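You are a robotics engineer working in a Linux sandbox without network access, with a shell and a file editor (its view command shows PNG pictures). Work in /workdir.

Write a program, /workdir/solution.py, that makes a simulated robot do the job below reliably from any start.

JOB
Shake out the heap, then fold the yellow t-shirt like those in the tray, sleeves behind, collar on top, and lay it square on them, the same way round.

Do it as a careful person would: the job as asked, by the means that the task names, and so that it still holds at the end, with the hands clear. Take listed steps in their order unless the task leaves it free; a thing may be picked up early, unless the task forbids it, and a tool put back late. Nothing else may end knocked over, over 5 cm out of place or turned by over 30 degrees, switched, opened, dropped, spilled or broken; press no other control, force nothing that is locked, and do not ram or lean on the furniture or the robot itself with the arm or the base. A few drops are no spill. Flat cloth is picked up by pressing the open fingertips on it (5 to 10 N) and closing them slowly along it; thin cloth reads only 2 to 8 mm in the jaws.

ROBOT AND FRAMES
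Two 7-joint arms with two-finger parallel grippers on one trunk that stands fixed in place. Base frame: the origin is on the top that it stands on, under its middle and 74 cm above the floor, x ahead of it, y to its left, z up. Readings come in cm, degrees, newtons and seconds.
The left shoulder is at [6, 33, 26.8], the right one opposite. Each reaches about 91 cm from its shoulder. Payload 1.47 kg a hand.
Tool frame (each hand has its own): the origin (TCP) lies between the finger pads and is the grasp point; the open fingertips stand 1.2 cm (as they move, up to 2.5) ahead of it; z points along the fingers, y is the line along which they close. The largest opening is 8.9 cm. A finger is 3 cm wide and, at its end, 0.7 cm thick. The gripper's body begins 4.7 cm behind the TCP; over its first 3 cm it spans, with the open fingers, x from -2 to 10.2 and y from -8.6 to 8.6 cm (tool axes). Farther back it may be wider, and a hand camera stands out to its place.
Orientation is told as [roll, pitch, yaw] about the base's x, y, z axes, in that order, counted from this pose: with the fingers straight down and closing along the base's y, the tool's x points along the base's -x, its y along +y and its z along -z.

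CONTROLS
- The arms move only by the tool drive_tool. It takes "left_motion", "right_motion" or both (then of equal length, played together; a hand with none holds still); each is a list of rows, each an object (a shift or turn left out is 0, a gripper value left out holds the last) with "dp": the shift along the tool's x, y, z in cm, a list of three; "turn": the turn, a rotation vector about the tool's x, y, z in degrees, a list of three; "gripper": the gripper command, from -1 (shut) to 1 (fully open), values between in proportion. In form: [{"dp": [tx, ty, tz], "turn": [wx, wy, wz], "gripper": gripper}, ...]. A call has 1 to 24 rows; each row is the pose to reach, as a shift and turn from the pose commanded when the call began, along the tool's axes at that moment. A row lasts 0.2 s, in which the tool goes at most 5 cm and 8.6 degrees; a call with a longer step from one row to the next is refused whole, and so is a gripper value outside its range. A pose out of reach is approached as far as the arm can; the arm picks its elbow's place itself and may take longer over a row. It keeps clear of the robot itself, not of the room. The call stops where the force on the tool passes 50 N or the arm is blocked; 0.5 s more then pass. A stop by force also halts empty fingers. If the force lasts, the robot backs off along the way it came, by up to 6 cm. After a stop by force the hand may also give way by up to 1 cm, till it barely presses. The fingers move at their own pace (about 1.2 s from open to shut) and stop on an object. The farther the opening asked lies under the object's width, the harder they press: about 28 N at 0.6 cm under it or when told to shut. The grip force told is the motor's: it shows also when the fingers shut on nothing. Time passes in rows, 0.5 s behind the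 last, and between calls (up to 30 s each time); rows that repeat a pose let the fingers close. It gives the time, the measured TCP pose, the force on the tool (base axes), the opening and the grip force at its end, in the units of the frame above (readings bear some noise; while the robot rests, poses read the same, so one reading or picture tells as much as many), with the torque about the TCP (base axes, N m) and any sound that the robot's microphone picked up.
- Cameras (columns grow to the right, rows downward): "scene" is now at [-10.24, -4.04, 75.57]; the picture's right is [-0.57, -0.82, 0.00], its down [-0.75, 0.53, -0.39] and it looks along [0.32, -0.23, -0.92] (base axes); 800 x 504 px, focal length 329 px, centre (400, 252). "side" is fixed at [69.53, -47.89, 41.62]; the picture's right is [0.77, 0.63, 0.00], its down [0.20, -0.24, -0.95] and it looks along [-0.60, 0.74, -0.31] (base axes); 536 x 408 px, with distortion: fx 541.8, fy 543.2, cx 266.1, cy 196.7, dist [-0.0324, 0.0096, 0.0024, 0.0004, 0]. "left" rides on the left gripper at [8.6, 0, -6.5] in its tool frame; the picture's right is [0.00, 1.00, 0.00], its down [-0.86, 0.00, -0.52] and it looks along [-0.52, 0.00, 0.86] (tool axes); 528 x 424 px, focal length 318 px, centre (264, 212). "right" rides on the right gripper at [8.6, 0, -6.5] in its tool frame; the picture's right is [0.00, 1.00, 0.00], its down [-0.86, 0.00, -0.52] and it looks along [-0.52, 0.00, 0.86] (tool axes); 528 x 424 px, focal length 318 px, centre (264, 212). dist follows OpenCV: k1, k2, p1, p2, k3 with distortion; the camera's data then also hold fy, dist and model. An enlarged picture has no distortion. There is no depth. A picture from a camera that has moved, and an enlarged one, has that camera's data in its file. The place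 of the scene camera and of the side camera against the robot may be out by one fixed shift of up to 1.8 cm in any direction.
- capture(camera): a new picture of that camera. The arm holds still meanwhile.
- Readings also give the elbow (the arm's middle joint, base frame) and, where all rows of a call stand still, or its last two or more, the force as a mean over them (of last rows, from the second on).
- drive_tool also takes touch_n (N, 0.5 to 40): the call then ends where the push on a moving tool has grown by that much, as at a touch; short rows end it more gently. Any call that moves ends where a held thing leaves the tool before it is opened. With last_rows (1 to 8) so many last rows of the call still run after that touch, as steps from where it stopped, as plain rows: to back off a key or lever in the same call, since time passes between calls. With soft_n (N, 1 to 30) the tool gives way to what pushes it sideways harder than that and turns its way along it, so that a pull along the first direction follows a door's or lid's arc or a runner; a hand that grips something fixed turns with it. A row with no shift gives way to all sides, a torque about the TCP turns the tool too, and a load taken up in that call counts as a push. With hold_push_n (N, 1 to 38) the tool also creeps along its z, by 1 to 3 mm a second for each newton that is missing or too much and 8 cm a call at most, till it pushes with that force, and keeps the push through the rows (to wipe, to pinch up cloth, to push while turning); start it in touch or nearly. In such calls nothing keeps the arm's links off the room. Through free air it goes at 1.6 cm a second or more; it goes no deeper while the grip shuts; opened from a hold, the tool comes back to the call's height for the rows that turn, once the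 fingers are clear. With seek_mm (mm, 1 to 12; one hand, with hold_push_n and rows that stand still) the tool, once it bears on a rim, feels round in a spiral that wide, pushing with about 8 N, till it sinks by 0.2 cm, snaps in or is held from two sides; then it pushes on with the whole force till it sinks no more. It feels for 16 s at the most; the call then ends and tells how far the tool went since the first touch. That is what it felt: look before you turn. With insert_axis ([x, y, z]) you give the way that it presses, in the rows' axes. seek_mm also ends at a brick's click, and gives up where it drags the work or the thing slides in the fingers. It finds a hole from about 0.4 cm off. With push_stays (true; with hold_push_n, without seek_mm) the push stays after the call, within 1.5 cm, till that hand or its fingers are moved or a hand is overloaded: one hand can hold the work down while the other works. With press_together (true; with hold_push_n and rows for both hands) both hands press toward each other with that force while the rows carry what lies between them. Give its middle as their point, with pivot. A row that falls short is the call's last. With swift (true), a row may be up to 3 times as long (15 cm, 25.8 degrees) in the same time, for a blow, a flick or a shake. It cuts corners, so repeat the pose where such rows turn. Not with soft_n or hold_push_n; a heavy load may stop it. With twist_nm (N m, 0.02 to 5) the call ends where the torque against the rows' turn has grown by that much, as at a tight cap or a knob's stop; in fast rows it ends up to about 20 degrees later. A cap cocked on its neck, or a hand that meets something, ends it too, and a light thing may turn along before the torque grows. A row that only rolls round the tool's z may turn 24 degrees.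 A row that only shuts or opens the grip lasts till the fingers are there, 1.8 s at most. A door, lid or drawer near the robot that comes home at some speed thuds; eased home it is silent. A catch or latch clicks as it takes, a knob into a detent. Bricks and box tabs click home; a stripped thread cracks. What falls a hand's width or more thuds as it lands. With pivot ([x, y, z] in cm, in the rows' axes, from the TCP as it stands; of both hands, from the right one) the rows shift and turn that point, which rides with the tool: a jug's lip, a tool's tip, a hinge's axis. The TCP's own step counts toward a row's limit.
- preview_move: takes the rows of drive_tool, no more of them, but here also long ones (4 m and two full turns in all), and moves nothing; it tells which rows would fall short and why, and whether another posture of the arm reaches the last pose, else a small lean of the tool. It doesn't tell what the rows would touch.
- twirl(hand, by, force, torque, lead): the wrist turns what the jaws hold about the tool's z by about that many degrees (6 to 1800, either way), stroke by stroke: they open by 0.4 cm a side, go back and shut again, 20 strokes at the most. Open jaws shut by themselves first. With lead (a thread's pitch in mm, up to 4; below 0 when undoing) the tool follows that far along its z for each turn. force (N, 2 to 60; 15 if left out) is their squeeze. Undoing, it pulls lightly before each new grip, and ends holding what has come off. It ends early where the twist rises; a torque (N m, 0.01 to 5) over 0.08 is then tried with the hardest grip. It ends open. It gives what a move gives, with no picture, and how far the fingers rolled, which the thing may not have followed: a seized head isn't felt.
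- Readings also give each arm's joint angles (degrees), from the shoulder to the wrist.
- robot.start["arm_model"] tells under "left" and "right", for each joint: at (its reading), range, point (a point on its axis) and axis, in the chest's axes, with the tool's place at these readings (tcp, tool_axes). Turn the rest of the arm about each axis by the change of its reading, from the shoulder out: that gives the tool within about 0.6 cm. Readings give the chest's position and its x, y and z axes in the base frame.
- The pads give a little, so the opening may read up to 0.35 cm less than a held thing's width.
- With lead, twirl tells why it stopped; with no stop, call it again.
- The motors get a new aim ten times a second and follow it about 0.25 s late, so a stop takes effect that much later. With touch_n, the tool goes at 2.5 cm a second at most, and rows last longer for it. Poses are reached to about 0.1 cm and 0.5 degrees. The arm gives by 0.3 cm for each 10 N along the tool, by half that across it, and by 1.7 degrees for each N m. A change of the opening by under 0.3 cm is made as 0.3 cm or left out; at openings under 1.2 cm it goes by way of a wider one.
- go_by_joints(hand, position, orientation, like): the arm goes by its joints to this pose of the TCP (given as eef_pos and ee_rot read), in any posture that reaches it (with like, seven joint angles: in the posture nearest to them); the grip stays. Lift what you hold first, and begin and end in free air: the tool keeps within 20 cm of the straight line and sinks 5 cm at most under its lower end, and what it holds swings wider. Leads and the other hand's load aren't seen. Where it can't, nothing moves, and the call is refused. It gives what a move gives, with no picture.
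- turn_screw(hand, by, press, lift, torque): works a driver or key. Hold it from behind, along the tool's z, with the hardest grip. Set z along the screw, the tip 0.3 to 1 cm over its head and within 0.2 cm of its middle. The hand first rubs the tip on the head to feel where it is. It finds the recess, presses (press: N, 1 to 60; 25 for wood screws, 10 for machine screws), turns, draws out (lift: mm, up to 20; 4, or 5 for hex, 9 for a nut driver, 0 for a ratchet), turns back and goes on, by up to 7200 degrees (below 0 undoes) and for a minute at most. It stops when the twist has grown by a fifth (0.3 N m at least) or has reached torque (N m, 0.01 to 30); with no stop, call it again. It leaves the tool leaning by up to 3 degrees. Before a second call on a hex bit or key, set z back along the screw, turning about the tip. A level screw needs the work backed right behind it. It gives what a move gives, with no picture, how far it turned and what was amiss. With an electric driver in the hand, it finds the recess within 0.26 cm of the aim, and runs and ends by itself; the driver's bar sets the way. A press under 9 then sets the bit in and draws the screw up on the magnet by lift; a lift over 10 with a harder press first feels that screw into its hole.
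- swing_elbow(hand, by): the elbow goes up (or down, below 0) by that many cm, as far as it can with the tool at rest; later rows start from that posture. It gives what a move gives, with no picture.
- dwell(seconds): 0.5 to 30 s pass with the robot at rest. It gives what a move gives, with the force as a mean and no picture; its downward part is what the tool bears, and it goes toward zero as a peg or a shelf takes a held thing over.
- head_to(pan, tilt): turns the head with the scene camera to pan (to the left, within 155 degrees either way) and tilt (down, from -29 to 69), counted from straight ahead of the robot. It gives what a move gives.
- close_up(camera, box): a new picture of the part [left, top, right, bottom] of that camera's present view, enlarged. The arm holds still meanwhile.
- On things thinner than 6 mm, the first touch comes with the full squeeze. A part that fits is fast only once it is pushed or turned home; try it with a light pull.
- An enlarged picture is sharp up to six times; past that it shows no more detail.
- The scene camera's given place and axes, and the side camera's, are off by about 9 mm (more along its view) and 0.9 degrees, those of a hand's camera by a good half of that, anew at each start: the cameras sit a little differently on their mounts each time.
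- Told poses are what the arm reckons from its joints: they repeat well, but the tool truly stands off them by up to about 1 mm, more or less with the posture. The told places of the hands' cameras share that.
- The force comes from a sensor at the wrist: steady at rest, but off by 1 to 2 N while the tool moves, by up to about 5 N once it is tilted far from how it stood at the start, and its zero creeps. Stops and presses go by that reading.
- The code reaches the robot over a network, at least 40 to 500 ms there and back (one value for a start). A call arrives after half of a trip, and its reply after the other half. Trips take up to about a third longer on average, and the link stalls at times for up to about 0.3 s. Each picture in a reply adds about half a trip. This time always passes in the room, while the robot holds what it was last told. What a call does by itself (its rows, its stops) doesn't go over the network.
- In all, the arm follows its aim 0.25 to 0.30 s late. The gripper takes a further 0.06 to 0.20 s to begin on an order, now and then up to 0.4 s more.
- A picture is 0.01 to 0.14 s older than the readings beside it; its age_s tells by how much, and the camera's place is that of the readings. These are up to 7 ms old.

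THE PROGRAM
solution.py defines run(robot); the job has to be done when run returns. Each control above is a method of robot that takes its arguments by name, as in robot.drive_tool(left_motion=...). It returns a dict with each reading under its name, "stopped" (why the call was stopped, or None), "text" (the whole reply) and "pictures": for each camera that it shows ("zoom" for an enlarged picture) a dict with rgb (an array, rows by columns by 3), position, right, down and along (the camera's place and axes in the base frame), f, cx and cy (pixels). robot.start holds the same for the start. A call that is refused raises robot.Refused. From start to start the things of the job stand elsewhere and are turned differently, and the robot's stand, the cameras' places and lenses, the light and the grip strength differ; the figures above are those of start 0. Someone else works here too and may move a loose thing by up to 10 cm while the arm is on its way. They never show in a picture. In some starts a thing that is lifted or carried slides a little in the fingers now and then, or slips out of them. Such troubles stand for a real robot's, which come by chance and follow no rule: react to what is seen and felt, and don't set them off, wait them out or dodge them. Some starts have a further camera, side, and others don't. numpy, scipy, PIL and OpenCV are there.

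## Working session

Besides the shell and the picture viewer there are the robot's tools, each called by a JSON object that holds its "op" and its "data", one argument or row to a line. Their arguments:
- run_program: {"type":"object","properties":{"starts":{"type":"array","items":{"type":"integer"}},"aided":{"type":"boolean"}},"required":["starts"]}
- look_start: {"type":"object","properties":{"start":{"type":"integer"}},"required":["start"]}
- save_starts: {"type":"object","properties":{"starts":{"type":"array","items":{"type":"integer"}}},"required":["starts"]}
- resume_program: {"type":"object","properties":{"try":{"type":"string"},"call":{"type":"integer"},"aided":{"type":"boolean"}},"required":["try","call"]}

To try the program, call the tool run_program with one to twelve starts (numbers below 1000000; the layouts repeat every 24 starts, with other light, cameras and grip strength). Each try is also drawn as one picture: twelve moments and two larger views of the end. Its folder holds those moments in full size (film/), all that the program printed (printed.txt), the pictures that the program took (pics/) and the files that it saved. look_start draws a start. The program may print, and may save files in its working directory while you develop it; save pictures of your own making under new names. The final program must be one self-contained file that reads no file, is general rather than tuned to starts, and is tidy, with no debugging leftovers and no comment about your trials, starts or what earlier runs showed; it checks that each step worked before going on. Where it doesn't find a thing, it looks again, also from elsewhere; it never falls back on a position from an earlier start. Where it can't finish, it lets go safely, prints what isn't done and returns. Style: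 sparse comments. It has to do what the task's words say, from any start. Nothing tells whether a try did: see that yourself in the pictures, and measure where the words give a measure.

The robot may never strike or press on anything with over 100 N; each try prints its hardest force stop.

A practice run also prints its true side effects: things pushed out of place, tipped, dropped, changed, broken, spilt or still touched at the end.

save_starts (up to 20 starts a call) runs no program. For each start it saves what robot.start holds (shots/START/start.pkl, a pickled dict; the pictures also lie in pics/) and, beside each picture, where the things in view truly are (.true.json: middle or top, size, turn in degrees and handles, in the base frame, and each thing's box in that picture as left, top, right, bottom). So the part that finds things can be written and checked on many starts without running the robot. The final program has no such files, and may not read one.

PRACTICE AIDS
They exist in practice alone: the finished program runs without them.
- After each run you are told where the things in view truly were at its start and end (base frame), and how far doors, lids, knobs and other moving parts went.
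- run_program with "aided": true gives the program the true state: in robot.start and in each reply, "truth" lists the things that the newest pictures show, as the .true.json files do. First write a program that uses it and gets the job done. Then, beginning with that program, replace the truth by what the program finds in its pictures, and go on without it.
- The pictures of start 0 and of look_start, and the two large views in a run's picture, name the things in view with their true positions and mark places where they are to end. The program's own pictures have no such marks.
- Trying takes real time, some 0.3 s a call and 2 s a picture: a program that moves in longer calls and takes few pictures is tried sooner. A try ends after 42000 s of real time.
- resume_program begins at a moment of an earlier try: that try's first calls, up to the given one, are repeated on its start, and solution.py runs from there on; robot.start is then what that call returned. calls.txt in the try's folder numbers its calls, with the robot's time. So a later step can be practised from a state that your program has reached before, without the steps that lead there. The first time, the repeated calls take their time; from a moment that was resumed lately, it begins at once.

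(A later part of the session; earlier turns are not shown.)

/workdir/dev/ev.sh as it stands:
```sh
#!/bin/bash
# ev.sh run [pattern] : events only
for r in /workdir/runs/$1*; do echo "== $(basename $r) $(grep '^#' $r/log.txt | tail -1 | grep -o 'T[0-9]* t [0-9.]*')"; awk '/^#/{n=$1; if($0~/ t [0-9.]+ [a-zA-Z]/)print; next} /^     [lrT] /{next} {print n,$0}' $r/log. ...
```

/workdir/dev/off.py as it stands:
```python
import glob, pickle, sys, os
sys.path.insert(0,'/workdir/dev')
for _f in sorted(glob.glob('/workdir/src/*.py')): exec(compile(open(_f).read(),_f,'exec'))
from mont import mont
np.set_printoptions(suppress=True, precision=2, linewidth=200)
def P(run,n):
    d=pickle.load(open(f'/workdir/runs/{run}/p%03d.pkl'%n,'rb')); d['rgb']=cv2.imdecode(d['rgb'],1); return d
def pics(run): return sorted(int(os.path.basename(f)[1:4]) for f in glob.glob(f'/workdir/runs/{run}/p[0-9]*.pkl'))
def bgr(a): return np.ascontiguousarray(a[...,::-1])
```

{"op": "run_program", "data": {
  "starts": [289,290,292,293,295,298,299,301,302,305,307,309],
  "aided": true
}}

```text
start 289: the program ran to its end; ended at 293 s after 202 calls; force stops 0; side effects: none; picture: runs/035_start289/film.png
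truly, at the start (base frame, cm): yellow t-shirt middle [14.1, -15.7, 3.2], its own corners (two of the hem, then the upper outer ends) [[14.5, -23.6, 0.1], [13.6, -16.4, 0.1], [23.9, -10.8, 0.1], [6.4, -21.2, 0.1]], the middle of its top edge [16.3, -7.3, 0.5], 20% lying open
truly, at the end (base frame, cm): yellow t-shirt middle [-21.3, -23.5, 6.1], its own corners (two of the hem, then the upper outer ends) [[-26.1, -17.5, 4.8], [-19.1, -13.6, 5.0], [-24.4, -21.4, 7.0], [-25.0, -20.1, 6.2]], the middle of its top edge [-24.1, -12.1, 4.8], 27% lying open; folded green t-shirt middle [-21.3, -22.2, 3.6], turned 9.0 degrees; folded blue t-shirt middle [-22.2, -22.2, 1.5], turned 6.0 degrees; clothes tray middle [-21.5, -22.5, 1.3], turned -82.0 degrees

start 290: the program ran to its end; ended at 342 s after 199 calls; force stops 0; side effects: none; picture: runs/035_start290/film.png
truly, at the start (base frame, cm): yellow t-shirt middle [14.1, -15.7, 3.2], its own corners (two of the hem, then the upper outer ends) [[14.5, -23.6, 0.1], [13.6, -16.4, 0.1], [23.9, -10.8, 0.1], [6.4, -21.2, 0.1]], the middle of its top edge [16.3, -7.3, 0.5], 20% lying open
truly, at the end (base frame, cm): yellow t-shirt middle [-23.4, -23.4, 6.0], its own corners (two of the hem, then the upper outer ends) [[-32.3, -17.7, 5.4], [-24.2, -14.9, 5.0], [-21.7, -19.8, 6.3], [-23.7, -20.0, 6.1]], the middle of its top edge [-29.0, -12.4, 4.8], 28% lying open; folded green t-shirt middle [-24.1, -21.2, 3.6], turned 25.0 degrees; folded blue t-shirt middle [-24.2, -21.6, 1.5], turned 22.0 degrees; clothes tray middle [-24.3, -21.6, 1.3], turned -66.0 degrees

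start 292: the program ran to its end; ended at 287 s after 188 calls; force stops 0; side effects: none; picture: runs/035_start292/film.png
truly, at the start (base frame, cm): yellow t-shirt middle [14.1, -15.7, 3.2], its own corners (two of the hem, then the upper outer ends) [[14.5, -23.6, 0.1], [13.6, -16.4, 0.1], [23.9, -10.8, 0.1], [6.4, -21.2, 0.1]], the middle of its top edge [16.3, -7.3, 0.5], 20% lying open
truly, at the end (base frame, cm): yellow t-shirt middle [-23.2, -17.6, 5.9], its own corners (two of the hem, then the upper outer ends) [[-31.8, -13.2, 5.2], [-21.8, -9.4, 5.4], [-20.3, -12.3, 5.6], [-23.5, -12.6, 5.1]], the middle of its top edge [-29.2, -6.6, 4.8], 29% lying open; folded green t-shirt middle [-23.9, -16.8, 3.6], turned 24.0 degrees; folded blue t-shirt middle [-24.1, -17.1, 1.5], turned 22.0 degrees; clothes tray middle [-24.1, -17.2, 1.3], turned -67.0 degrees

start 293: the program ran to its end; ended at 376 s after 204 calls; force stops 0; side effects: none; picture: runs/035_start293/film.png
truly, at the start (base frame, cm): yellow t-shirt middle [14.1, -15.7, 3.2], its own corners (two of the hem, then the upper outer ends) [[14.5, -23.6, 0.1], [13.6, -16.4, 0.1], [23.9, -10.8, 0.1], [6.4, -21.2, 0.1]], the middle of its top edge [16.3, -7.3, 0.5], 20% lying open
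truly, at the end (base frame, cm): yellow t-shirt middle [-25.5, -24.7, 6.0], its own corners (two of the hem, then the upper outer ends) [[-29.7, -16.2, 5.1], [-22.3, -14.4, 5.3], [-23.2, -22.2, 5.7], [-27.3, -23.3, 6.1]], the middle of its top edge [-27.9, -13.8, 4.8], 26% lying open; folded green t-shirt middle [-25.6, -23.4, 3.6], turned 5.0 degrees; folded blue t-shirt middle [-26.2, -23.4, 1.5], turned 3.0 degrees; clothes tray middle [-25.9, -23.7, 1.3], turned -86.0 degrees

start 295: the program ran to its end; ended at 383 s after 206 calls; force stops 0; side effects: none; picture: runs/035_start295/film.png
truly, at the start (base frame, cm): yellow t-shirt middle [14.1, -15.7, 3.2], its own corners (two of the hem, then the upper outer ends) [[14.5, -23.6, 0.1], [13.6, -16.4, 0.1], [23.9, -10.8, 0.1], [6.4, -21.2, 0.1]], the middle of its top edge [16.3, -7.3, 0.5], 20% lying open
truly, at the end (base frame, cm): yellow t-shirt middle [-28.2, -22.5, 6.1], its own corners (two of the hem, then the upper outer ends) [[-33.6, -12.9, 4.9], [-21.1, -15.3, 5.2], [-24.5, -20.1, 5.9], [-26.8, -20.2, 5.4]], the middle of its top edge [-28.5, -11.3, 4.8], 27% lying open; folded green t-shirt middle [-28.1, -21.4, 3.6], turned -5.0 degrees; folded blue t-shirt middle [-28.0, -21.5, 1.5], turned -8.0 degrees; clothes tray middle [-28.5, -21.6, 1.3], turned -97.0 degrees

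start 298: the program ran to its end; ended at 313 s after 202 calls; force stops 0; side effects: none; picture: runs/035_start298/film.png
truly, at the start (base frame, cm): yellow t-shirt middle [14.1, -15.7, 3.2], its own corners (two of the hem, then the upper outer ends) [[14.5, -23.6, 0.1], [13.6, -16.4, 0.1], [23.9, -10.8, 0.1], [6.4, -21.2, 0.1]], the middle of its top edge [16.3, -7.3, 0.5], 20% lying open
truly, at the end (base frame, cm): yellow t-shirt middle [-27.1, -23.9, 6.0], its own corners (two of the hem, then the upper outer ends) [[-32.2, -16.3, 5.0], [-25.8, -14.7, 5.4], [-28.2, -22.2, 7.4], [-29.3, -21.8, 5.7]], the middle of its top edge [-29.2, -12.3, 4.8], 27% lying open; folded green t-shirt middle [-27.2, -21.1, 3.6], turned 9.0 degrees; folded blue t-shirt middle [-28.1, -21.1, 1.5], turned 6.0 degrees; clothes tray middle [-27.5, -21.4, 1.3], turned -82.0 degrees

start 299: the program ran to its end; ended at 571 s after 341 calls; force stops 0; side effects: none; picture: runs/035_start299/film.png
truly, at the start (base frame, cm): yellow t-shirt middle [14.1, -15.7, 3.2], its own corners (two of the hem, then the upper outer ends) [[14.5, -23.6, 0.1], [13.6, -16.4, 0.1], [23.9, -10.8, 0.1], [6.4, -21.2, 0.1]], the middle of its top edge [16.3, -7.3, 0.5], 20% lying open
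truly, at the end (base frame, cm): yellow t-shirt middle [-20.7, -23.2, 5.9], its own corners (two of the hem, then the upper outer ends) [[-25.6, -14.5, 5.0], [-17.5, -14.1, 5.0], [-17.7, -19.1, 5.9], [-21.4, -20.6, 5.1]], the middle of its top edge [-20.5, -11.6, 4.8], 27% lying open; folded green t-shirt middle [-21.1, -20.5, 3.6], turned 2.0 degrees; folded blue t-shirt middle [-21.5, -20.7, 1.5], turned -1.0 degrees; clothes tray middle [-21.4, -20.8, 1.3], turned -90.0 degrees

start 301: the program ran to its end; ended at 318 s after 203 calls; force stops 0; side effects: none; picture: runs/035_start301/film.png
truly, at the start (base frame, cm): yellow t-shirt middle [14.1, -15.7, 3.2], its own corners (two of the hem, then the upper outer ends) [[14.5, -23.6, 0.1], [13.6, -16.4, 0.1], [23.9, -10.8, 0.1], [6.4, -21.2, 0.1]], the middle of its top edge [16.3, -7.3, 0.5], 20% lying open
truly, at the end (base frame, cm): yellow t-shirt middle [-23.5, -20.4, 5.8], its own corners (two of the hem, then the upper outer ends) [[-32.4, -14.4, 5.5], [-23.8, -11.8, 5.4], [-21.9, -19.4, 5.6], [-24.5, -18.6, 5.1]], the middle of its top edge [-28.4, -9.7, 4.8], 28% lying open; folded green t-shirt middle [-24.4, -18.6, 3.6], turned 20.0 degrees; folded blue t-shirt middle [-24.9, -18.8, 1.5], turned 18.0 degrees; clothes tray middle [-24.6, -18.9, 1.3], turned -71.0 degrees

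start 302: the program ran to its end; ended at 319 s after 203 calls; force stops 0; side effects: none; picture: runs/035_start302/film.png
truly, at the start (base frame, cm): yellow t-shirt middle [14.1, -15.7, 3.2], its own corners (two of the hem, then the upper outer ends) [[14.5, -23.6, 0.1], [13.6, -16.4, 0.1], [23.9, -10.8, 0.1], [6.4, -21.2, 0.1]], the middle of its top edge [16.3, -7.3, 0.5], 20% lying open
truly, at the end (base frame, cm): yellow t-shirt middle [-17.3, -27.4, 6.1], its own corners (two of the hem, then the upper outer ends) [[-21.8, -18.5, 4.9], [-13.3, -18.2, 5.0], [-12.8, -21.3, 5.9], [-17.1, -26.6, 5.4]], the middle of its top edge [-17.9, -15.8, 4.8], 26% lying open; folded green t-shirt middle [-17.8, -24.9, 3.6], turned 0.0 degrees; folded blue t-shirt middle [-18.1, -25.0, 1.5], turned -2.0 degrees; clothes tray middle [-18.1, -25.1, 1.3], turned -91.0 degrees

start 305: the program ran to its end; ended at 315 s after 199 calls; force stops 0; side effects: none; picture: runs/035_start305/film.png
truly, at the start (base frame, cm): yellow t-shirt middle [14.1, -15.7, 3.2], its own corners (two of the hem, then the upper outer ends) [[14.5, -23.6, 0.1], [13.6, -16.4, 0.1], [23.9, -10.8, 0.1], [6.4, -21.2, 0.1]], the middle of its top edge [16.3, -7.3, 0.5], 20% lying open
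truly, at the end (base frame, cm): yellow t-shirt middle [-23.4, -21.6, 6.0], its own corners (two of the hem, then the upper outer ends) [[-29.4, -17.1, 5.3], [-22.7, -12.2, 4.8], [-21.0, -18.4, 5.7], [-27.5, -21.3, 6.5]], the middle of its top edge [-30.1, -11.5, 4.8], 27% lying open; folded green t-shirt middle [-24.0, -19.7, 3.6], turned 27.0 degrees; folded blue t-shirt middle [-23.9, -20.1, 1.5], turned 25.0 degrees; clothes tray middle [-24.2, -20.1, 1.3], turned -64.0 degrees

start 307: the program ran to its end; ended at 291 s after 202 calls; force stops 0; side effects: none; picture: runs/035_start307/film.png
truly, at the start (base frame, cm): yellow t-shirt middle [19.1, -15.7, 3.2], its own corners (two of the hem, then the upper outer ends) [[19.5, -23.6, 0.1], [18.6, -16.4, 0.1], [28.9, -10.8, 0.1], [11.4, -21.2, 0.1]], the middle of its top edge [21.3, -7.3, 0.5], 20% lying open
truly, at the end (base frame, cm): yellow t-shirt middle [-22.6, -19.1, 6.2], its own corners (two of the hem, then the upper outer ends) [[-26.7, -11.0, 4.8], [-24.2, -9.6, 5.2], [-20.5, -15.5, 6.2], [-25.1, -14.5, 6.7]], the middle of its top edge [-27.4, -9.6, 4.8], 24% lying open; folded green t-shirt middle [-22.9, -16.7, 3.6], turned 19.0 degrees; folded blue t-shirt middle [-23.4, -16.9, 1.5], turned 17.0 degrees; clothes tray middle [-23.1, -17.1, 1.3], turned -72.0 degrees

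start 309: the program ran to its end; ended at 563 s after 323 calls; force stops 0; side effects: none; picture: runs/035_start309/film.png
truly, at the start (base frame, cm): yellow t-shirt middle [14.1, -15.7, 3.2], its own corners (two of the hem, then the upper outer ends) [[14.5, -23.6, 0.1], [13.6, -16.4, 0.1], [23.9, -10.8, 0.1], [6.4, -21.2, 0.1]], the middle of its top edge [16.3, -7.3, 0.5], 20% lying open
truly, at the end (base frame, cm): yellow t-shirt middle [-40.0, 13.1, 0.8], its own corners (two of the hem, then the upper outer ends) [[-24.9, -4.3, 1.3], [-55.4, -4.2, 1.9], [-57.8, 18.4, 0.3], [-21.4, 18.3, 0.6]], the middle of its top edge [-39.6, 31.8, 0.2], 75% lying open; folded green t-shirt middle [-22.2, -19.9, 3.6], turned 12.0 degrees; folded blue t-shirt middle [-23.1, -19.9, 1.5], turned 10.0 degrees; clothes tray middle [-22.4, -20.2, 1.3], turned -79.0 degrees
```

```bash
cd /workdir; dev/ev.sh 035 'fit|side |corner|packet|edges|again|over|shirt|TIME|Error|leant|left the' 170 | head -190; python3 dev/tr.py 035 | head -20
```

```text
== 035_start289 T4554 t 293.1
#104 fit [-24.9 16.7] 185.60 0.20 0.55 [[16.0, 16.2, 19.2, 19.2], [16.1, 16.2, 19.9, 19.9]]
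#111 side -1 ['right', 'left'] [([-17.5, 31.2]), ([-14.1, 3.5])] 9.24 9.37
#121 fit [-20.7 7.5] 176.94 0.17 0.44 [[8.2, 9.1, 9.2, 9.1], [15.9, 16.0, 20.1, 20.2]]
#128 side 1 ['left'] [([18.5, 31.4]), ([13.9, 3.5])] 0 9.37
#134 fit [-20.7 7.9] 177.77 0.20 1.15 [[8.5, 9.3, 9.3, 9.1], [12.6, 10.6, 8.0, 8.3]]
#141 corner 1 13.26 5.83 ['left']
#148 fit [-20.7 7.6] 177.25 0.29 2.31 [[8.2, 9.1, 9.2, 9.1], [7.9, 7.4, 8.1, 8.3]]
#150 packet [-42.4 8.1] 177.05 [17.3 44. ] 0.90
#150 fit [-20.5 7.1] 176.60 0.33 2.07 [[7.7, 8.8, 8.9, 9.0], [8.3, 7.5, 8.1, 8.3]]
#163 packet [-55.1 8.7] 173.81 [17.7 21.6] 0.91
#169 packet [-55.1 8.7] 173.79 [17.8 21.6] 0.91
#201 edges [ 0.3 0.2 -0.8 0.4] 5.87 [18. 23.3] 0.87
#201 The shirt is folded and lies on the pile.
#202 END [('yellow t-shirt', [-21.3, -23.5, 6.1], [[-15.1, -11.2, 5.3], [-32.5, -15.1, 4.3], [-26.7, -34.5, 6.5], [-11.4, -30.8, 5.9]], 8.3), ('folded green t-shirt', [-2
== 035_start290 T5052 t 341.7
#101 fit [-30.7 17.4] 203.42 0.17 0.60 [[16.0, 16.1, 20.4, 20.0], [16.1, 16.2, 19.9, 19.7]]
#108 side -1 ['right', 'left'] [([-18.7, 30.8]), ([-14.1, 3.5])] 9.15 9.45
#118 fit [-26. 9.] 202.19 0.17 0.56 [[8.7, 9.2, 9.7, 9.8], [16.0, 16.0, 23.2, 22.8]]
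#125 side 1 ['left'] [([21.6, 31. ]), ([14.1, 3.5])] 0 9.45
#131 fit [-26.1 9.1] 203.03 0.16 0.63 [[8.7, 9.1, 9.4, 9.4], [13.2, 9.6, 9.3, 10.1]]
#138 corner 1 13.19 4.23 ['left']
#144 fit [-25.9 8.6] 202.16 0.21 1.11 [[8.3, 8.8, 9.3, 9.4], [7.5, 9.2, 9.5, 10.0]]
#146 packet [-45.9 0.6] -157.97 [19.3 43.9] 0.88
#146 fit [-25.7 8.6] 202.15 0.28 1.28 [[8.3, 8.8, 9.3, 9.4], [7.4, 9.1, 9.4, 9.9]]
#160 packet [-56.8 -3.8] -158.28 [19.3 21.7] 0.91
#166 packet [-56.8 -3.8] -158.30 [19.3 21.7] 0.91
#198 edges [ 0.3 0.8 -0.6 0.3] 1.49 [18.7 23.8] 0.86
#198 The shirt is folded and lies on the pile.
#199 END [('yellow t-shirt', [-23.4, -23.4, 6.0], [[-20.7, -9.0, 5.2], [-35.9, -18.3, 4.7], [-26.4, -34.9, 6.0], [-12.7, -27.5, 7.4]], 8.4), ('folded green t-shirt', [-24
== 035_start292 T4240 t 286.5
#103 fit [-28.8 22.8] 191.49 0.15 0.39 [[16.3, 16.4, 19.9, 19.7], [16.1, 16.3, 20.6, 20.6]]
#110 side -1 ['right', 'left'] [([-17.5, 31.3]), ([-14.4, 3.5])] 9.49 9.39
#120 fit [-26.6 13.7] 191.89 0.17 0.51 [[8.8, 9.1, 9.2, 9.3], [15.8, 16.0, 23.6, 23.8]]
#127 side 1 ['left'] [([21.8, 32.1]), ([13.9, 3.5])] 0 9.39
#134 fit [-26.6 13.5] 192.36 0.19 0.74 [[8.5, 8.7, 8.7, 8.7], [10.8, 8.2, 8.9, 9.5]]
#136 packet [-48. 9.7] 192.07 [19.5 43.7] 0.85
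#136 fit [-26.5 13.4] 192.42 0.31 0.96 [[8.4, 8.6, 8.6, 8.6], [10.7, 8.2, 8.9, 9.5]]
#149 packet [-60.2 6.4] -171.03 [18.1 21.6] 0.91
#155 packet [-60.2 6.3] -171.05 [18.1 21.6] 0.92
#187 edges [-0.1 -0. 0.7 1.3] 1.91 [19.4 24. ] 0.86
#187 The shirt is folded and lies on the pile.
#188 END [('yellow t-shirt', [-23.2, -17.6, 5.9], [[-21.7, -3.5, 5.0], [-36.7, -11.6, 5.2], [-26.2, -29.7, 6.3], [-12.5, -23.8, 6.5]], 7.9), ('folded green t-shirt', [-23
== 035_start293 T5365 t 376.2
#104 fit [-24.5 16.4] 185.87 0.14 0.43 [[16.0, 16.1, 20.1, 19.9], [16.0, 16.3, 19.4, 19.6]]
#111 side -1 ['right', 'left'] [([-18.3, 30.9]), ([-14.1, 3.5])] 8.86 9.41
#121 fit [-22.6 7.7] 184.19 0.19 0.64 [[8.8, 9.4, 9.6, 9.8], [15.8, 16.0, 19.9, 20.3]]
#128 side 1 ['left'] [([18.4, 32.6]), ([13.9, 3.5])] 0 9.41
#134 fit [-22.8 7.9] 185.40 0.26 0.81 [[8.7, 9.2, 9.2, 9.3], [12.7, 10.4, 7.6, 8.0]]
#141 corner 1 12.83 5.39 ['left']
#148 fit [-22.8 7.6] 184.80 0.29 1.44 [[8.4, 9.0, 9.2, 9.4], [7.3, 7.2, 7.7, 8.0]]
#150 packet [-44.3 5.2] -174.84 [17.2 43.5] 0.91
#150 fit [-22.6 7.2] 184.18 0.42 1.38 [[8.1, 8.9, 9.1, 9.3], [7.6, 7.3, 7.6, 7.8]]
#163 packet [-56.5 4. ] -177.59 [17.4 21.1] 0.93
#169 packet [-56.5 4. ] -177.52 [17.5 21.1] 0.93
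#203 edges [-0.3 0.1 -0.2 0.1] 1.64 [18.5 22.8] 0.84
#203 The shirt is folded and lies on the pile.
#204 END [('yellow t-shirt', [-25.5, -24.7, 6.0], [[-17.4, -13.1, 5.9], [-34.9, -15.1, 5.1], [-32.0, -35.2, 6.4], [-17.2, -33.3, 5.5]], 8.4), ('folded green t-shirt', [-2
== 035_start295 T5222 t 382.4
#106 fit [-22.3 18.3] 180.46 0.23 0.53 [[16.2, 16.3, 20.7, 19.7], [16.2, 16.3, 20.3, 20.2]]
#113 side -1 ['right', 'left'] [([-18.6, 30.5]), ([-14.3, 3.5])] 9.34 9.42
#123 fit [-21.1 8.6] 179.67 0.17 0.43 [[8.7, 9.2, 9.3, 9.3], [15.8, 16.1, 23.1, 23.1]]
#130 side 1 ['left'] [([21.3, 31.3]), ([13.9, 3.5])] 0 9.42
#136 fit [-21.2 8.4] 180.10 0.15 0.60 [[8.5, 8.7, 8.8, 8.9], [13.1, 9.9, 9.0, 9.5]]
#143 corner 1 13.09 3.64 ['left']
#150 fit [-21.1 8. ] 179.49 0.15 0.51 [[8.1, 8.5, 8.7, 8.8], [9.5, 9.1, 9.3, 9.6]]
#152 packet [-42.9 8.7] 180.07 [18.2 43.7] 0.93
#152 fit [-21. 8.2] 179.87 0.23 0.78 [[8.2, 8.5, 8.7, 8.7], [9.2, 8.9, 9.2, 9.5]]
#166 packet [-55.6 8.2] 182.54 [20. 22.7] 0.85
#172 packet [-55.6 8.2] 182.46 [20. 22.7] 0.85
#205 edges [ 1. 0.3 -0.1 0.1] 8.79 [19.5 22.4] 0.85
#205 The shirt is folded and lies on the pile.
#206 END [('yellow t-shirt', [-28.2, -22.5, 6.1], [[-18.8, -12.6, 5.1], [-37.5, -12.1, 4.9], [-36.4, -31.8, 5.5], [-20.5, -31.8, 5.7]], 8.6), ('folded green t-shirt', [-2
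== 035_start298 T4691 t 312.7
#104 fit [-24.3 18.2] 185.85 0.15 0.46 [[16.3, 16.2, 21.2, 20.9], [16.3, 16.3, 20.0, 19.9]]
#111 side -1 ['right', 'left'] [([-19.6, 31.1]), ([-14.4, 3.5])] 9.18 9.43
#121 fit [-21.3 9.4] 181.42 0.16 0.49 [[8.6, 9.1, 9.5, 9.7], [15.9, 16.0, 21.8, 21.7]]
#128 side 1 ['left'] [([20.1, 31.3]), ([14. , 3.5])] 0 9.43
#134 fit [-21.5 10.2] 183.16 0.27 1.10 [[9.0, 9.3, 9.4, 9.3], [12.3, 9.3, 9.1, 9.8]]
#141 corner 1 12.40 5.07 ['left']
#148 fit [-21.5 9.7] 182.37 0.26 0.91 [[8.7, 9.1, 9.3, 9.4], [8.1, 7.9, 9.0, 9.7]]
#150 packet [-43.1 9. ] -177.30 [19. 43.4] 0.88
#150 fit [-21.3 9.5] 182.09 0.39 1.12 [[8.4, 8.9, 9.2, 9.3], [8.3, 7.9, 9.1, 9.7]]
#163 packet [-55.1 8.4] 180.14 [19.2 21.5] 0.90
#169 packet [-55.1 8.4] -179.89 [19.2 21.5] 0.90
#201 edges [ 0.2 1. -0.5 -1.3] 0.34 [18.7 22.6] 0.88
#201 The shirt is folded and lies on the pile.
#202 END [('yellow t-shirt', [-27.1, -23.9, 6.0], [[-20.1, -11.9, 5.2], [-37.8, -15.2, 4.8], [-33.5, -34.3, 5.9], [-17.8, -32.3, 6.3]], 8.5), ('folded green t-shirt', [-2
== 035_start299 T7609 t 570.4
#69 Trying again: the cloth is not in the fingers.
#85 Trying again: the cloth is out of reach.
#93 Trying again: the cloth is out of reach.
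#139 ! the right forearm leant on something, up to 19 N
#139 Trying again: stopped in row 5 (right hand): the arm was blocked; the commanded pose is now the measured one.
#156 Trying again: the cloth is out of reach.
#200 ! the right forearm leant on something, up to 51 N
#201 Trying again: stopped in row 1 (right hand): the arm was blocked (forearm on the robot's body); the commanded pose is now the measured one.
#205 ! the right forearm leant on something, up to 20 N
#215 ! the right forearm leant on something, up to 50 N
#216 ! the right forearm leant on something, up to 25 N
#216 Trying again: stopped in row 1 (right hand): the arm was blocked (forearm on the robot's body); the commanded pose is now the measured one.
#230 ! the right forearm leant on something, up to 51 N
#242 fit [-24.6 17.8] 187.06 0.12 0.38 [[16.2, 16.0, 19.5, 19.3], [16.0, 16.2, 20.1, 20.1]]
#249 side -1 ['right', 'left'] [([-17.7, 30.9]), ([-14.3, 3.5])] 8.75 9.34
#259 fit [-22.8 9.1] 186.24 0.16 0.51 [[8.7, 9.1, 9.4, 9.6], [15.9, 16.0, 22.1, 21.7]]
#266 side 1 ['left'] [([20.3, 30.7]), ([14. , 3.5])] 0 9.34
#273 fit [-22.9 9.1] 186.96 0.20 0.85 [[8.6, 8.9, 9.1, 9.1], [14.2, 10.7, 9.1, 9.7]]
#280 corner 1 14.15 4.52 ['left']
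#286 fit [-22.8 8.9] 186.39 0.18 0.75 [[8.4, 8.9, 9.1, 9.2], [8.9, 8.7, 9.1, 9.5]]
#288 packet [-44.5 6.7] 186.95 [18.7 43.5] 0.91
#288 fit [-22.7 9. ] 186.76 0.32 1.04 [[8.4, 8.8, 9.0, 9.0], [8.7, 8.6, 9.1, 9.6]]
#302 packet [-56.4 5.4] 186.97 [18.9 21.3] 0.92
#308 packet [-56.4 5.4] 186.96 [18.9 21.3] 0.92
#340 edges [-0.5 1.1 0.1 -1.5] -0.14 [18.5 22.3] 0.88
#340 The shirt is folded and lies on the pile.
#341 END [('yellow t-shirt', [-20.7, -23.2, 5.9], [[-12.6, -12.5, 5.0], [-30.4, -13.0, 5.6], [-29.0, -32.9, 6.3], [-12.4, -32.3, 6.7]], 8.1), ('folded green t-shirt', [-2
== 035_start301 T4789 t 317.7
#104 fit [-30.8 20.7] 196.89 0.20 0.50 [[16.0, 16.3, 19.8, 19.4], [16.2, 16.1, 19.7, 19.8]]
#111 side -1 ['right', 'left'] [([-18. , 30.9]), ([-14.1, 3.5])] 8.98 9.43
#121 fit [-26.8 12.2] 194.72 0.19 0.55 [[8.9, 9.4, 9.5, 9.5], [15.9, 16.0, 22.3, 21.7]]
#128 side 1 ['left'] [([20.4, 30.6]), ([14. , 3.5])] 0 9.43
#135 fit [-27.1 12.9] 195.99 0.23 0.76 [[9.3, 9.7, 9.7, 9.5], [13.3, 10.1, 8.8, 9.4]]
#142 corner 1 13.27 4.80 ['left']
#148 fit [-26.9 12.4] 194.98 0.22 0.78 [[8.9, 9.5, 9.5, 9.5], [8.5, 9.0, 9.0, 9.3]]
#150 packet [-47.8 6.6] -164.86 [18.7 43.3] 0.93
#150 fit [-26.7 12.2] 194.96 0.36 0.80 [[8.7, 9.3, 9.3, 9.3], [8.5, 9.0, 9.0, 9.4]]
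#164 packet [-59.3 3.4] -165.30 [19.1 21.9] 0.91
#170 packet [-59.3 3.4] -165.39 [19.1 22. ] 0.91
#202 edges [ 0.5 0.5 -0.2 -0.1] 3.56 [19.1 23. ] 0.87
#202 The shirt is folded and lies on the pile.
#203 END [('yellow t-shirt', [-23.5, -20.4, 5.8], [[-19.8, -6.8, 5.3], [-36.5, -15.2, 5.6], [-27.7, -32.3, 5.4], [-12.0, -25.9, 5.5]], 7.9), ('folded green t-shirt', [-24
== 035_start302 T4733 t 318.7
#105 fit [-22.5 13.4] 181.42 0.13 0.56 [[16.1, 16.2, 18.9, 19.7], [16.1, 16.3, 20.9, 20.7]]
#112 side -1 ['right', 'left'] [([-17.7, 33.9]), ([-14.1, 3.5])] 8.86 9.32
#122 fit [-21.5 4.4] 180.85 0.16 0.59 [[9.1, 9.3, 9.2, 9.2], [15.8, 16.0, 21.4, 21.3]]
#129 side 1 ['left'] [([19.7, 31. ]), ([13.9, 3.5])] 0 9.32
#135 fit [-21.6 4.3] 181.53 0.15 0.51 [[8.9, 9.0, 8.8, 8.7], [13.1, 9.8, 8.3, 8.9]]
#142 corner 1 13.14 4.55 ['left']
#149 fit [-21.6 4. ] 181.08 0.15 0.55 [[8.6, 8.8, 8.7, 8.7], [8.4, 8.3, 8.4, 8.9]]
#151 packet [-43.3 3.6] -179.06 [17.4 43.6] 0.94
#151 fit [-21.5 4. ] 181.06 0.24 0.62 [[8.5, 8.8, 8.7, 8.6], [8.3, 8.2, 8.3, 8.7]]
#164 packet [-55.4 3.4] -180.14 [17.5 21.9] 0.93
#170 packet [-55.5 3.4] 179.82 [17.5 21.9] 0.93
#202 edges [-0.2 0.9 0.4 -1.2] -0.38 [19. 22.6] 0.83
#202 The shirt is folded and lies on the pile.
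#203 END [('yellow t-shirt', [-17.3, -27.4, 6.1], [[-9.0, -16.3, 5.1], [-25.6, -17.6, 5.0], [-25.7, -36.9, 6.5], [-9.9, -35.9, 5.8]], 8.5), ('folded green t-shirt', [-17.
== 035_start305 T4824 t 315.2
#101 fit [-31.2 19.3] 196.20 0.13 0.59 [[16.1, 16.2, 21.0, 19.8], [16.2, 16.4, 20.6, 20.0]]
#108 side -1 ['right', 'left'] [([-18.7, 30.4]), ([-14.2, 3.5])] 9.22 9.44
#118 fit [-28.1 10.5] 196.00 0.20 0.59 [[8.7, 9.1, 9.6, 9.6], [16.0, 16.0, 21.0, 20.0]]
#125 side 1 ['left'] [([18.7, 30.6]), ([14.1, 3.5])] 0 9.44
#132 fit [-28.2 10.1] 196.30 0.26 0.74 [[8.2, 8.7, 9.1, 9.1], [14.0, 11.2, 8.3, 8.6]]
#139 corner 1 14.35 5.74 ['left']
#145 fit [-28. 9.8] 195.74 0.26 1.05 [[7.9, 8.5, 9.1, 9.1], [8.0, 8.3, 8.4, 8.5]]
#147 packet [-48.8 3.8] -163.53 [17.6 43.3] 0.91
#147 fit [-27.9 9.8] 195.56 0.39 1.19 [[7.9, 8.6, 9.2, 9.2], [8.0, 8.2, 8.2, 8.3]]
#160 packet [-60.4 0.2] -167.58 [17.8 21.7] 0.92
#166 packet [-60.4 0.2] -167.56 [17.8 21.7] 0.92
#198 edges [ 0.5 0.5 -1.2 0.4] 4.85 [18.3 23.3] 0.86
#198 The shirt is folded and lies on the pile.
#199 END [('yellow t-shirt', [-23.4, -21.6, 6.0], [[-22.3, -7.5, 5.7], [-36.8, -17.6, 4.4], [-25.6, -33.8, 5.9], [-12.3, -25.4, 7.4]], 8.2), ('folded green t-shirt', [-24
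== 035_start307 T4432 t 290.8
#104 fit [-31. 20.9] 198.20 0.14 0.51 [[16.3, 16.4, 19.6, 19.8], [16.3, 16.4, 20.0, 20.6]]
#111 side -1 ['right', 'left'] [([-18. , 31.5]), ([-14.4, 3.5])] 9.20 9.35
#121 fit [-26.7 11.8] 195.68 0.17 0.60 [[9.5, 9.6, 9.5, 9.7], [15.8, 16.0, 20.4, 21.0]]
#128 side 1 ['left'] [([18.9, 32.5]), ([13.9, 3.5])] 0 9.35
#134 fit [-26.7 11.2] 195.43 0.28 1.14 [[8.8, 9.0, 9.1, 9.3], [12.4, 11.7, 7.8, 8.0]]
#141 corner 1 13.97 6.60 ['left']
#148 fit [-26.7 11. ] 195.04 0.30 1.97 [[8.6, 8.9, 9.1, 9.4], [6.5, 7.5, 7.8, 7.9]]
#150 packet [-47.3 4.7] -164.81 [17.1 43.6] 0.91
#150 fit [-26.3 10.4] 194.03 0.40 1.67 [[8.0, 8.5, 9.0, 9.3], [7.0, 7.8, 7.9, 7.9]]
#163 packet [-59.5 1.4] 194.90 [17.4 21.9] 0.90
#169 packet [-59.5 1.4] 194.89 [17.4 21.9] 0.90
#201 edges [ 0. 0.7 -1.8 -1.5] 3.62 [16.8 21.6] 0.89
#201 The shirt is folded and lies on the pile.
#202 END [('yellow t-shirt', [-22.6, -19.1, 6.2], [[-19.8, -6.0, 6.7], [-34.0, -12.1, 5.1], [-26.8, -30.6, 7.1], [-12.1, -24.4, 6.4]], 8.8), ('folded green t-shirt', [-22
== 035_start309 T8203 t 562.9
#103 fit [-26.7 17.9] 190.89 0.24 0.98 [[16.0, 16.2, 21.5, 20.9], [16.1, 16.2, 18.6, 19.8]]
#110 side -1 ['right', 'left'] [([-19.7, 30.6]), ([-14.1, 3.5])] 8.95 9.37
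#120 fit [-23.7 8.8] 189.28 0.20 0.70 [[8.9, 9.5, 9.6, 9.6], [15.8, 16.1, 20.1, 21.2]]
#127 side 1 ['left'] [([19.2, 34.2]), ([13.7, 3.5])] 0 9.37
#134 fit [-23.9 9.1] 190.04 0.32 1.47 [[9.1, 9.6, 9.5, 9.5], [11.8, 11.2, 7.1, 7.4]]
#141 corner 1 13.68 7.07 ['left']
#147 fit [-23.8 8.9] 189.74 0.36 2.51 [[8.9, 9.5, 9.5, 9.5], [5.9, 6.7, 7.2, 7.3]]
#149 packet [-45. 4.] -170.72 [16.7 43.7] 0.91
#149 fit [-23.5 8.1] 188.29 0.45 2.03 [[8.2, 9.1, 9.4, 9.5], [6.5, 7.0, 7.1, 7.2]]
#164 packet [-56.8 2.2] 189.18 [17.1 21.3] 0.92
#170 packet [-56.8 2.2] 189.16 [17.1 21.3] 0.92
#202 edges [ 0.6 1.5 -1.2 -2.7] 3.13 [18.3 21.4] 0.85
#202 Starting over: the shirt does not lie square on the pile.
289 201 ( -7.3 -11.3 6.5) (  8.4 -10.0 5.9) (-10.0   8.8 4.3) (  7.8   9.9 5.3) neck [-1.2 10.4] 4.8 c [-0.2 -1.3] 6.1 top 8.3 own [[-4, 5], [4, 8], [-3, 1], [-3, 3]] est [0.  0.2] 1.0
290 198 ( -7.9 -11.4 6.0) (  7.7 -10.5 7.4) ( -9.5   7.6 4.7) (  8.2   9.6 5.2) neck [-0.7 10. ] 4.8 c [-0.3 -2.3] 6.0 top 8.4 own [[-6, 7], [3, 6], [3, 0], [1, 1]] est [-0.1  0. ] 0.8
292 187 ( -7.3 -10.8 6.3) (  7.6 -11.0 6.5) ( -9.6  10.0 5.2) (  7.4  11.3 5.0) neck [-0.7 11.5] 4.8 c [ 0.3 -1. ] 5.9 top 7.9 own [[-6, 7], [5, 6], [5, 3], [2, 4]] est [-0.1 -0.2] 0.7
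293 203 ( -7.4 -11.2 6.4) (  7.5 -10.6 5.5) ( -8.5   9.1 5.1) (  9.1   9.5 5.9) neck [-1.5  9.8] 4.8 c [-0.  -1.3] 6.0 top 8.4 own [[-3, 8], [4, 9], [2, 1], [-2, 0]] est [-0.1  0.2] 0.9
295 205 ( -7.4 -11.1 5.5) (  8.5  -9.7 5.7) (-10.2   8.4 4.9) (  8.5   9.6 5.1) neck [-1.3 10. ] 4.8 c [-0.  -1.1] 6.1 top 8.6 own [[-6, 8], [6, 7], [3, 2], [1, 1]] est [0. 0.] 0.5
298 201 ( -8.3 -12.1 5.9) (  7.5 -12.5 6.3) ( -9.5   7.5 4.8) (  8.5   8.0 5.2) neck [-0.6  9. ] 4.8 c [-0.3 -2.8] 6.0 top 8.5 own [[-4, 6], [2, 6], [-1, -1], [-2, 0]] est [0.  0.1] 0.3
299 340 ( -8.3 -12.1 6.3) (  8.3 -12.1 6.7) ( -9.0   7.8 5.6) (  8.8   7.7 5.0) neck [0.9 8.9] 4.8 c [ 0.3 -2.7] 5.9 top 8.1 own [[-4, 6], [4, 6], [3, 1], [0, 0]] est [-0.1  0.1] 0.3
301 202 ( -7.8 -11.7 5.4) (  9.2 -11.1 5.5) (-10.2   7.3 5.6) (  8.4   9.5 5.3) neck [-0.7  9.7] 4.8 c [ 0.2 -2. ] 5.8 top 7.9 own [[-6, 7], [3, 6], [2, -2], [0, 0]] est [0. 0.] 1.0
302 202 ( -7.9 -12.0 6.5) (  7.9 -11.0 5.8) ( -7.8   7.3 5.0) (  8.8   8.6 5.1) neck [-0.1  9.1] 4.8 c [ 0.5 -2.5] 6.1 top 8.5 own [[-4, 6], [4, 7], [5, 4], [1, -2]] est [-0.1  0.3] 1.2
305 198 ( -7.8 -11.8 5.9) (  7.8 -10.4 7.4) (-10.5   7.7 4.4) (  7.1  10.1 5.7) neck [-1.7 10.1] 4.8 c [-0.3 -2. ] 6.0 top 8.2 own [[-4, 5], [5, 6], [3, 0], [-4, 0]] est [0.1 0.2] 0.7
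307 201 ( -8.2 -11.9 7.1) (  7.7 -10.8 6.4) ( -9.0   8.0 5.1) (  6.4   9.1 6.7) neck [-1.9  8.2] 4.8 c [-0.5 -2.4] 6.2 top 8.8 own [[-2, 7], [1, 7], [3, 0], [-1, 3]] est [-0.1 -0.1] 0.8
309 202 ( -8.3 -13.0 6.8) (  7.3 -10.8 6.1) ( -9.9   7.2 5.6) (  5.9   7.9 5.4) neck [-2.8  7. ] 5.1 c [-0.5 -3.5] 6.0 top 9.5 own [[-4, 5], [4, 5], [-1, -2], [0, 0]] est [-0.1 -0.2] 1.2
```

```bash
cd /workdir; python3 dev/se.py 3 640 035:-1
```

```text
12
```

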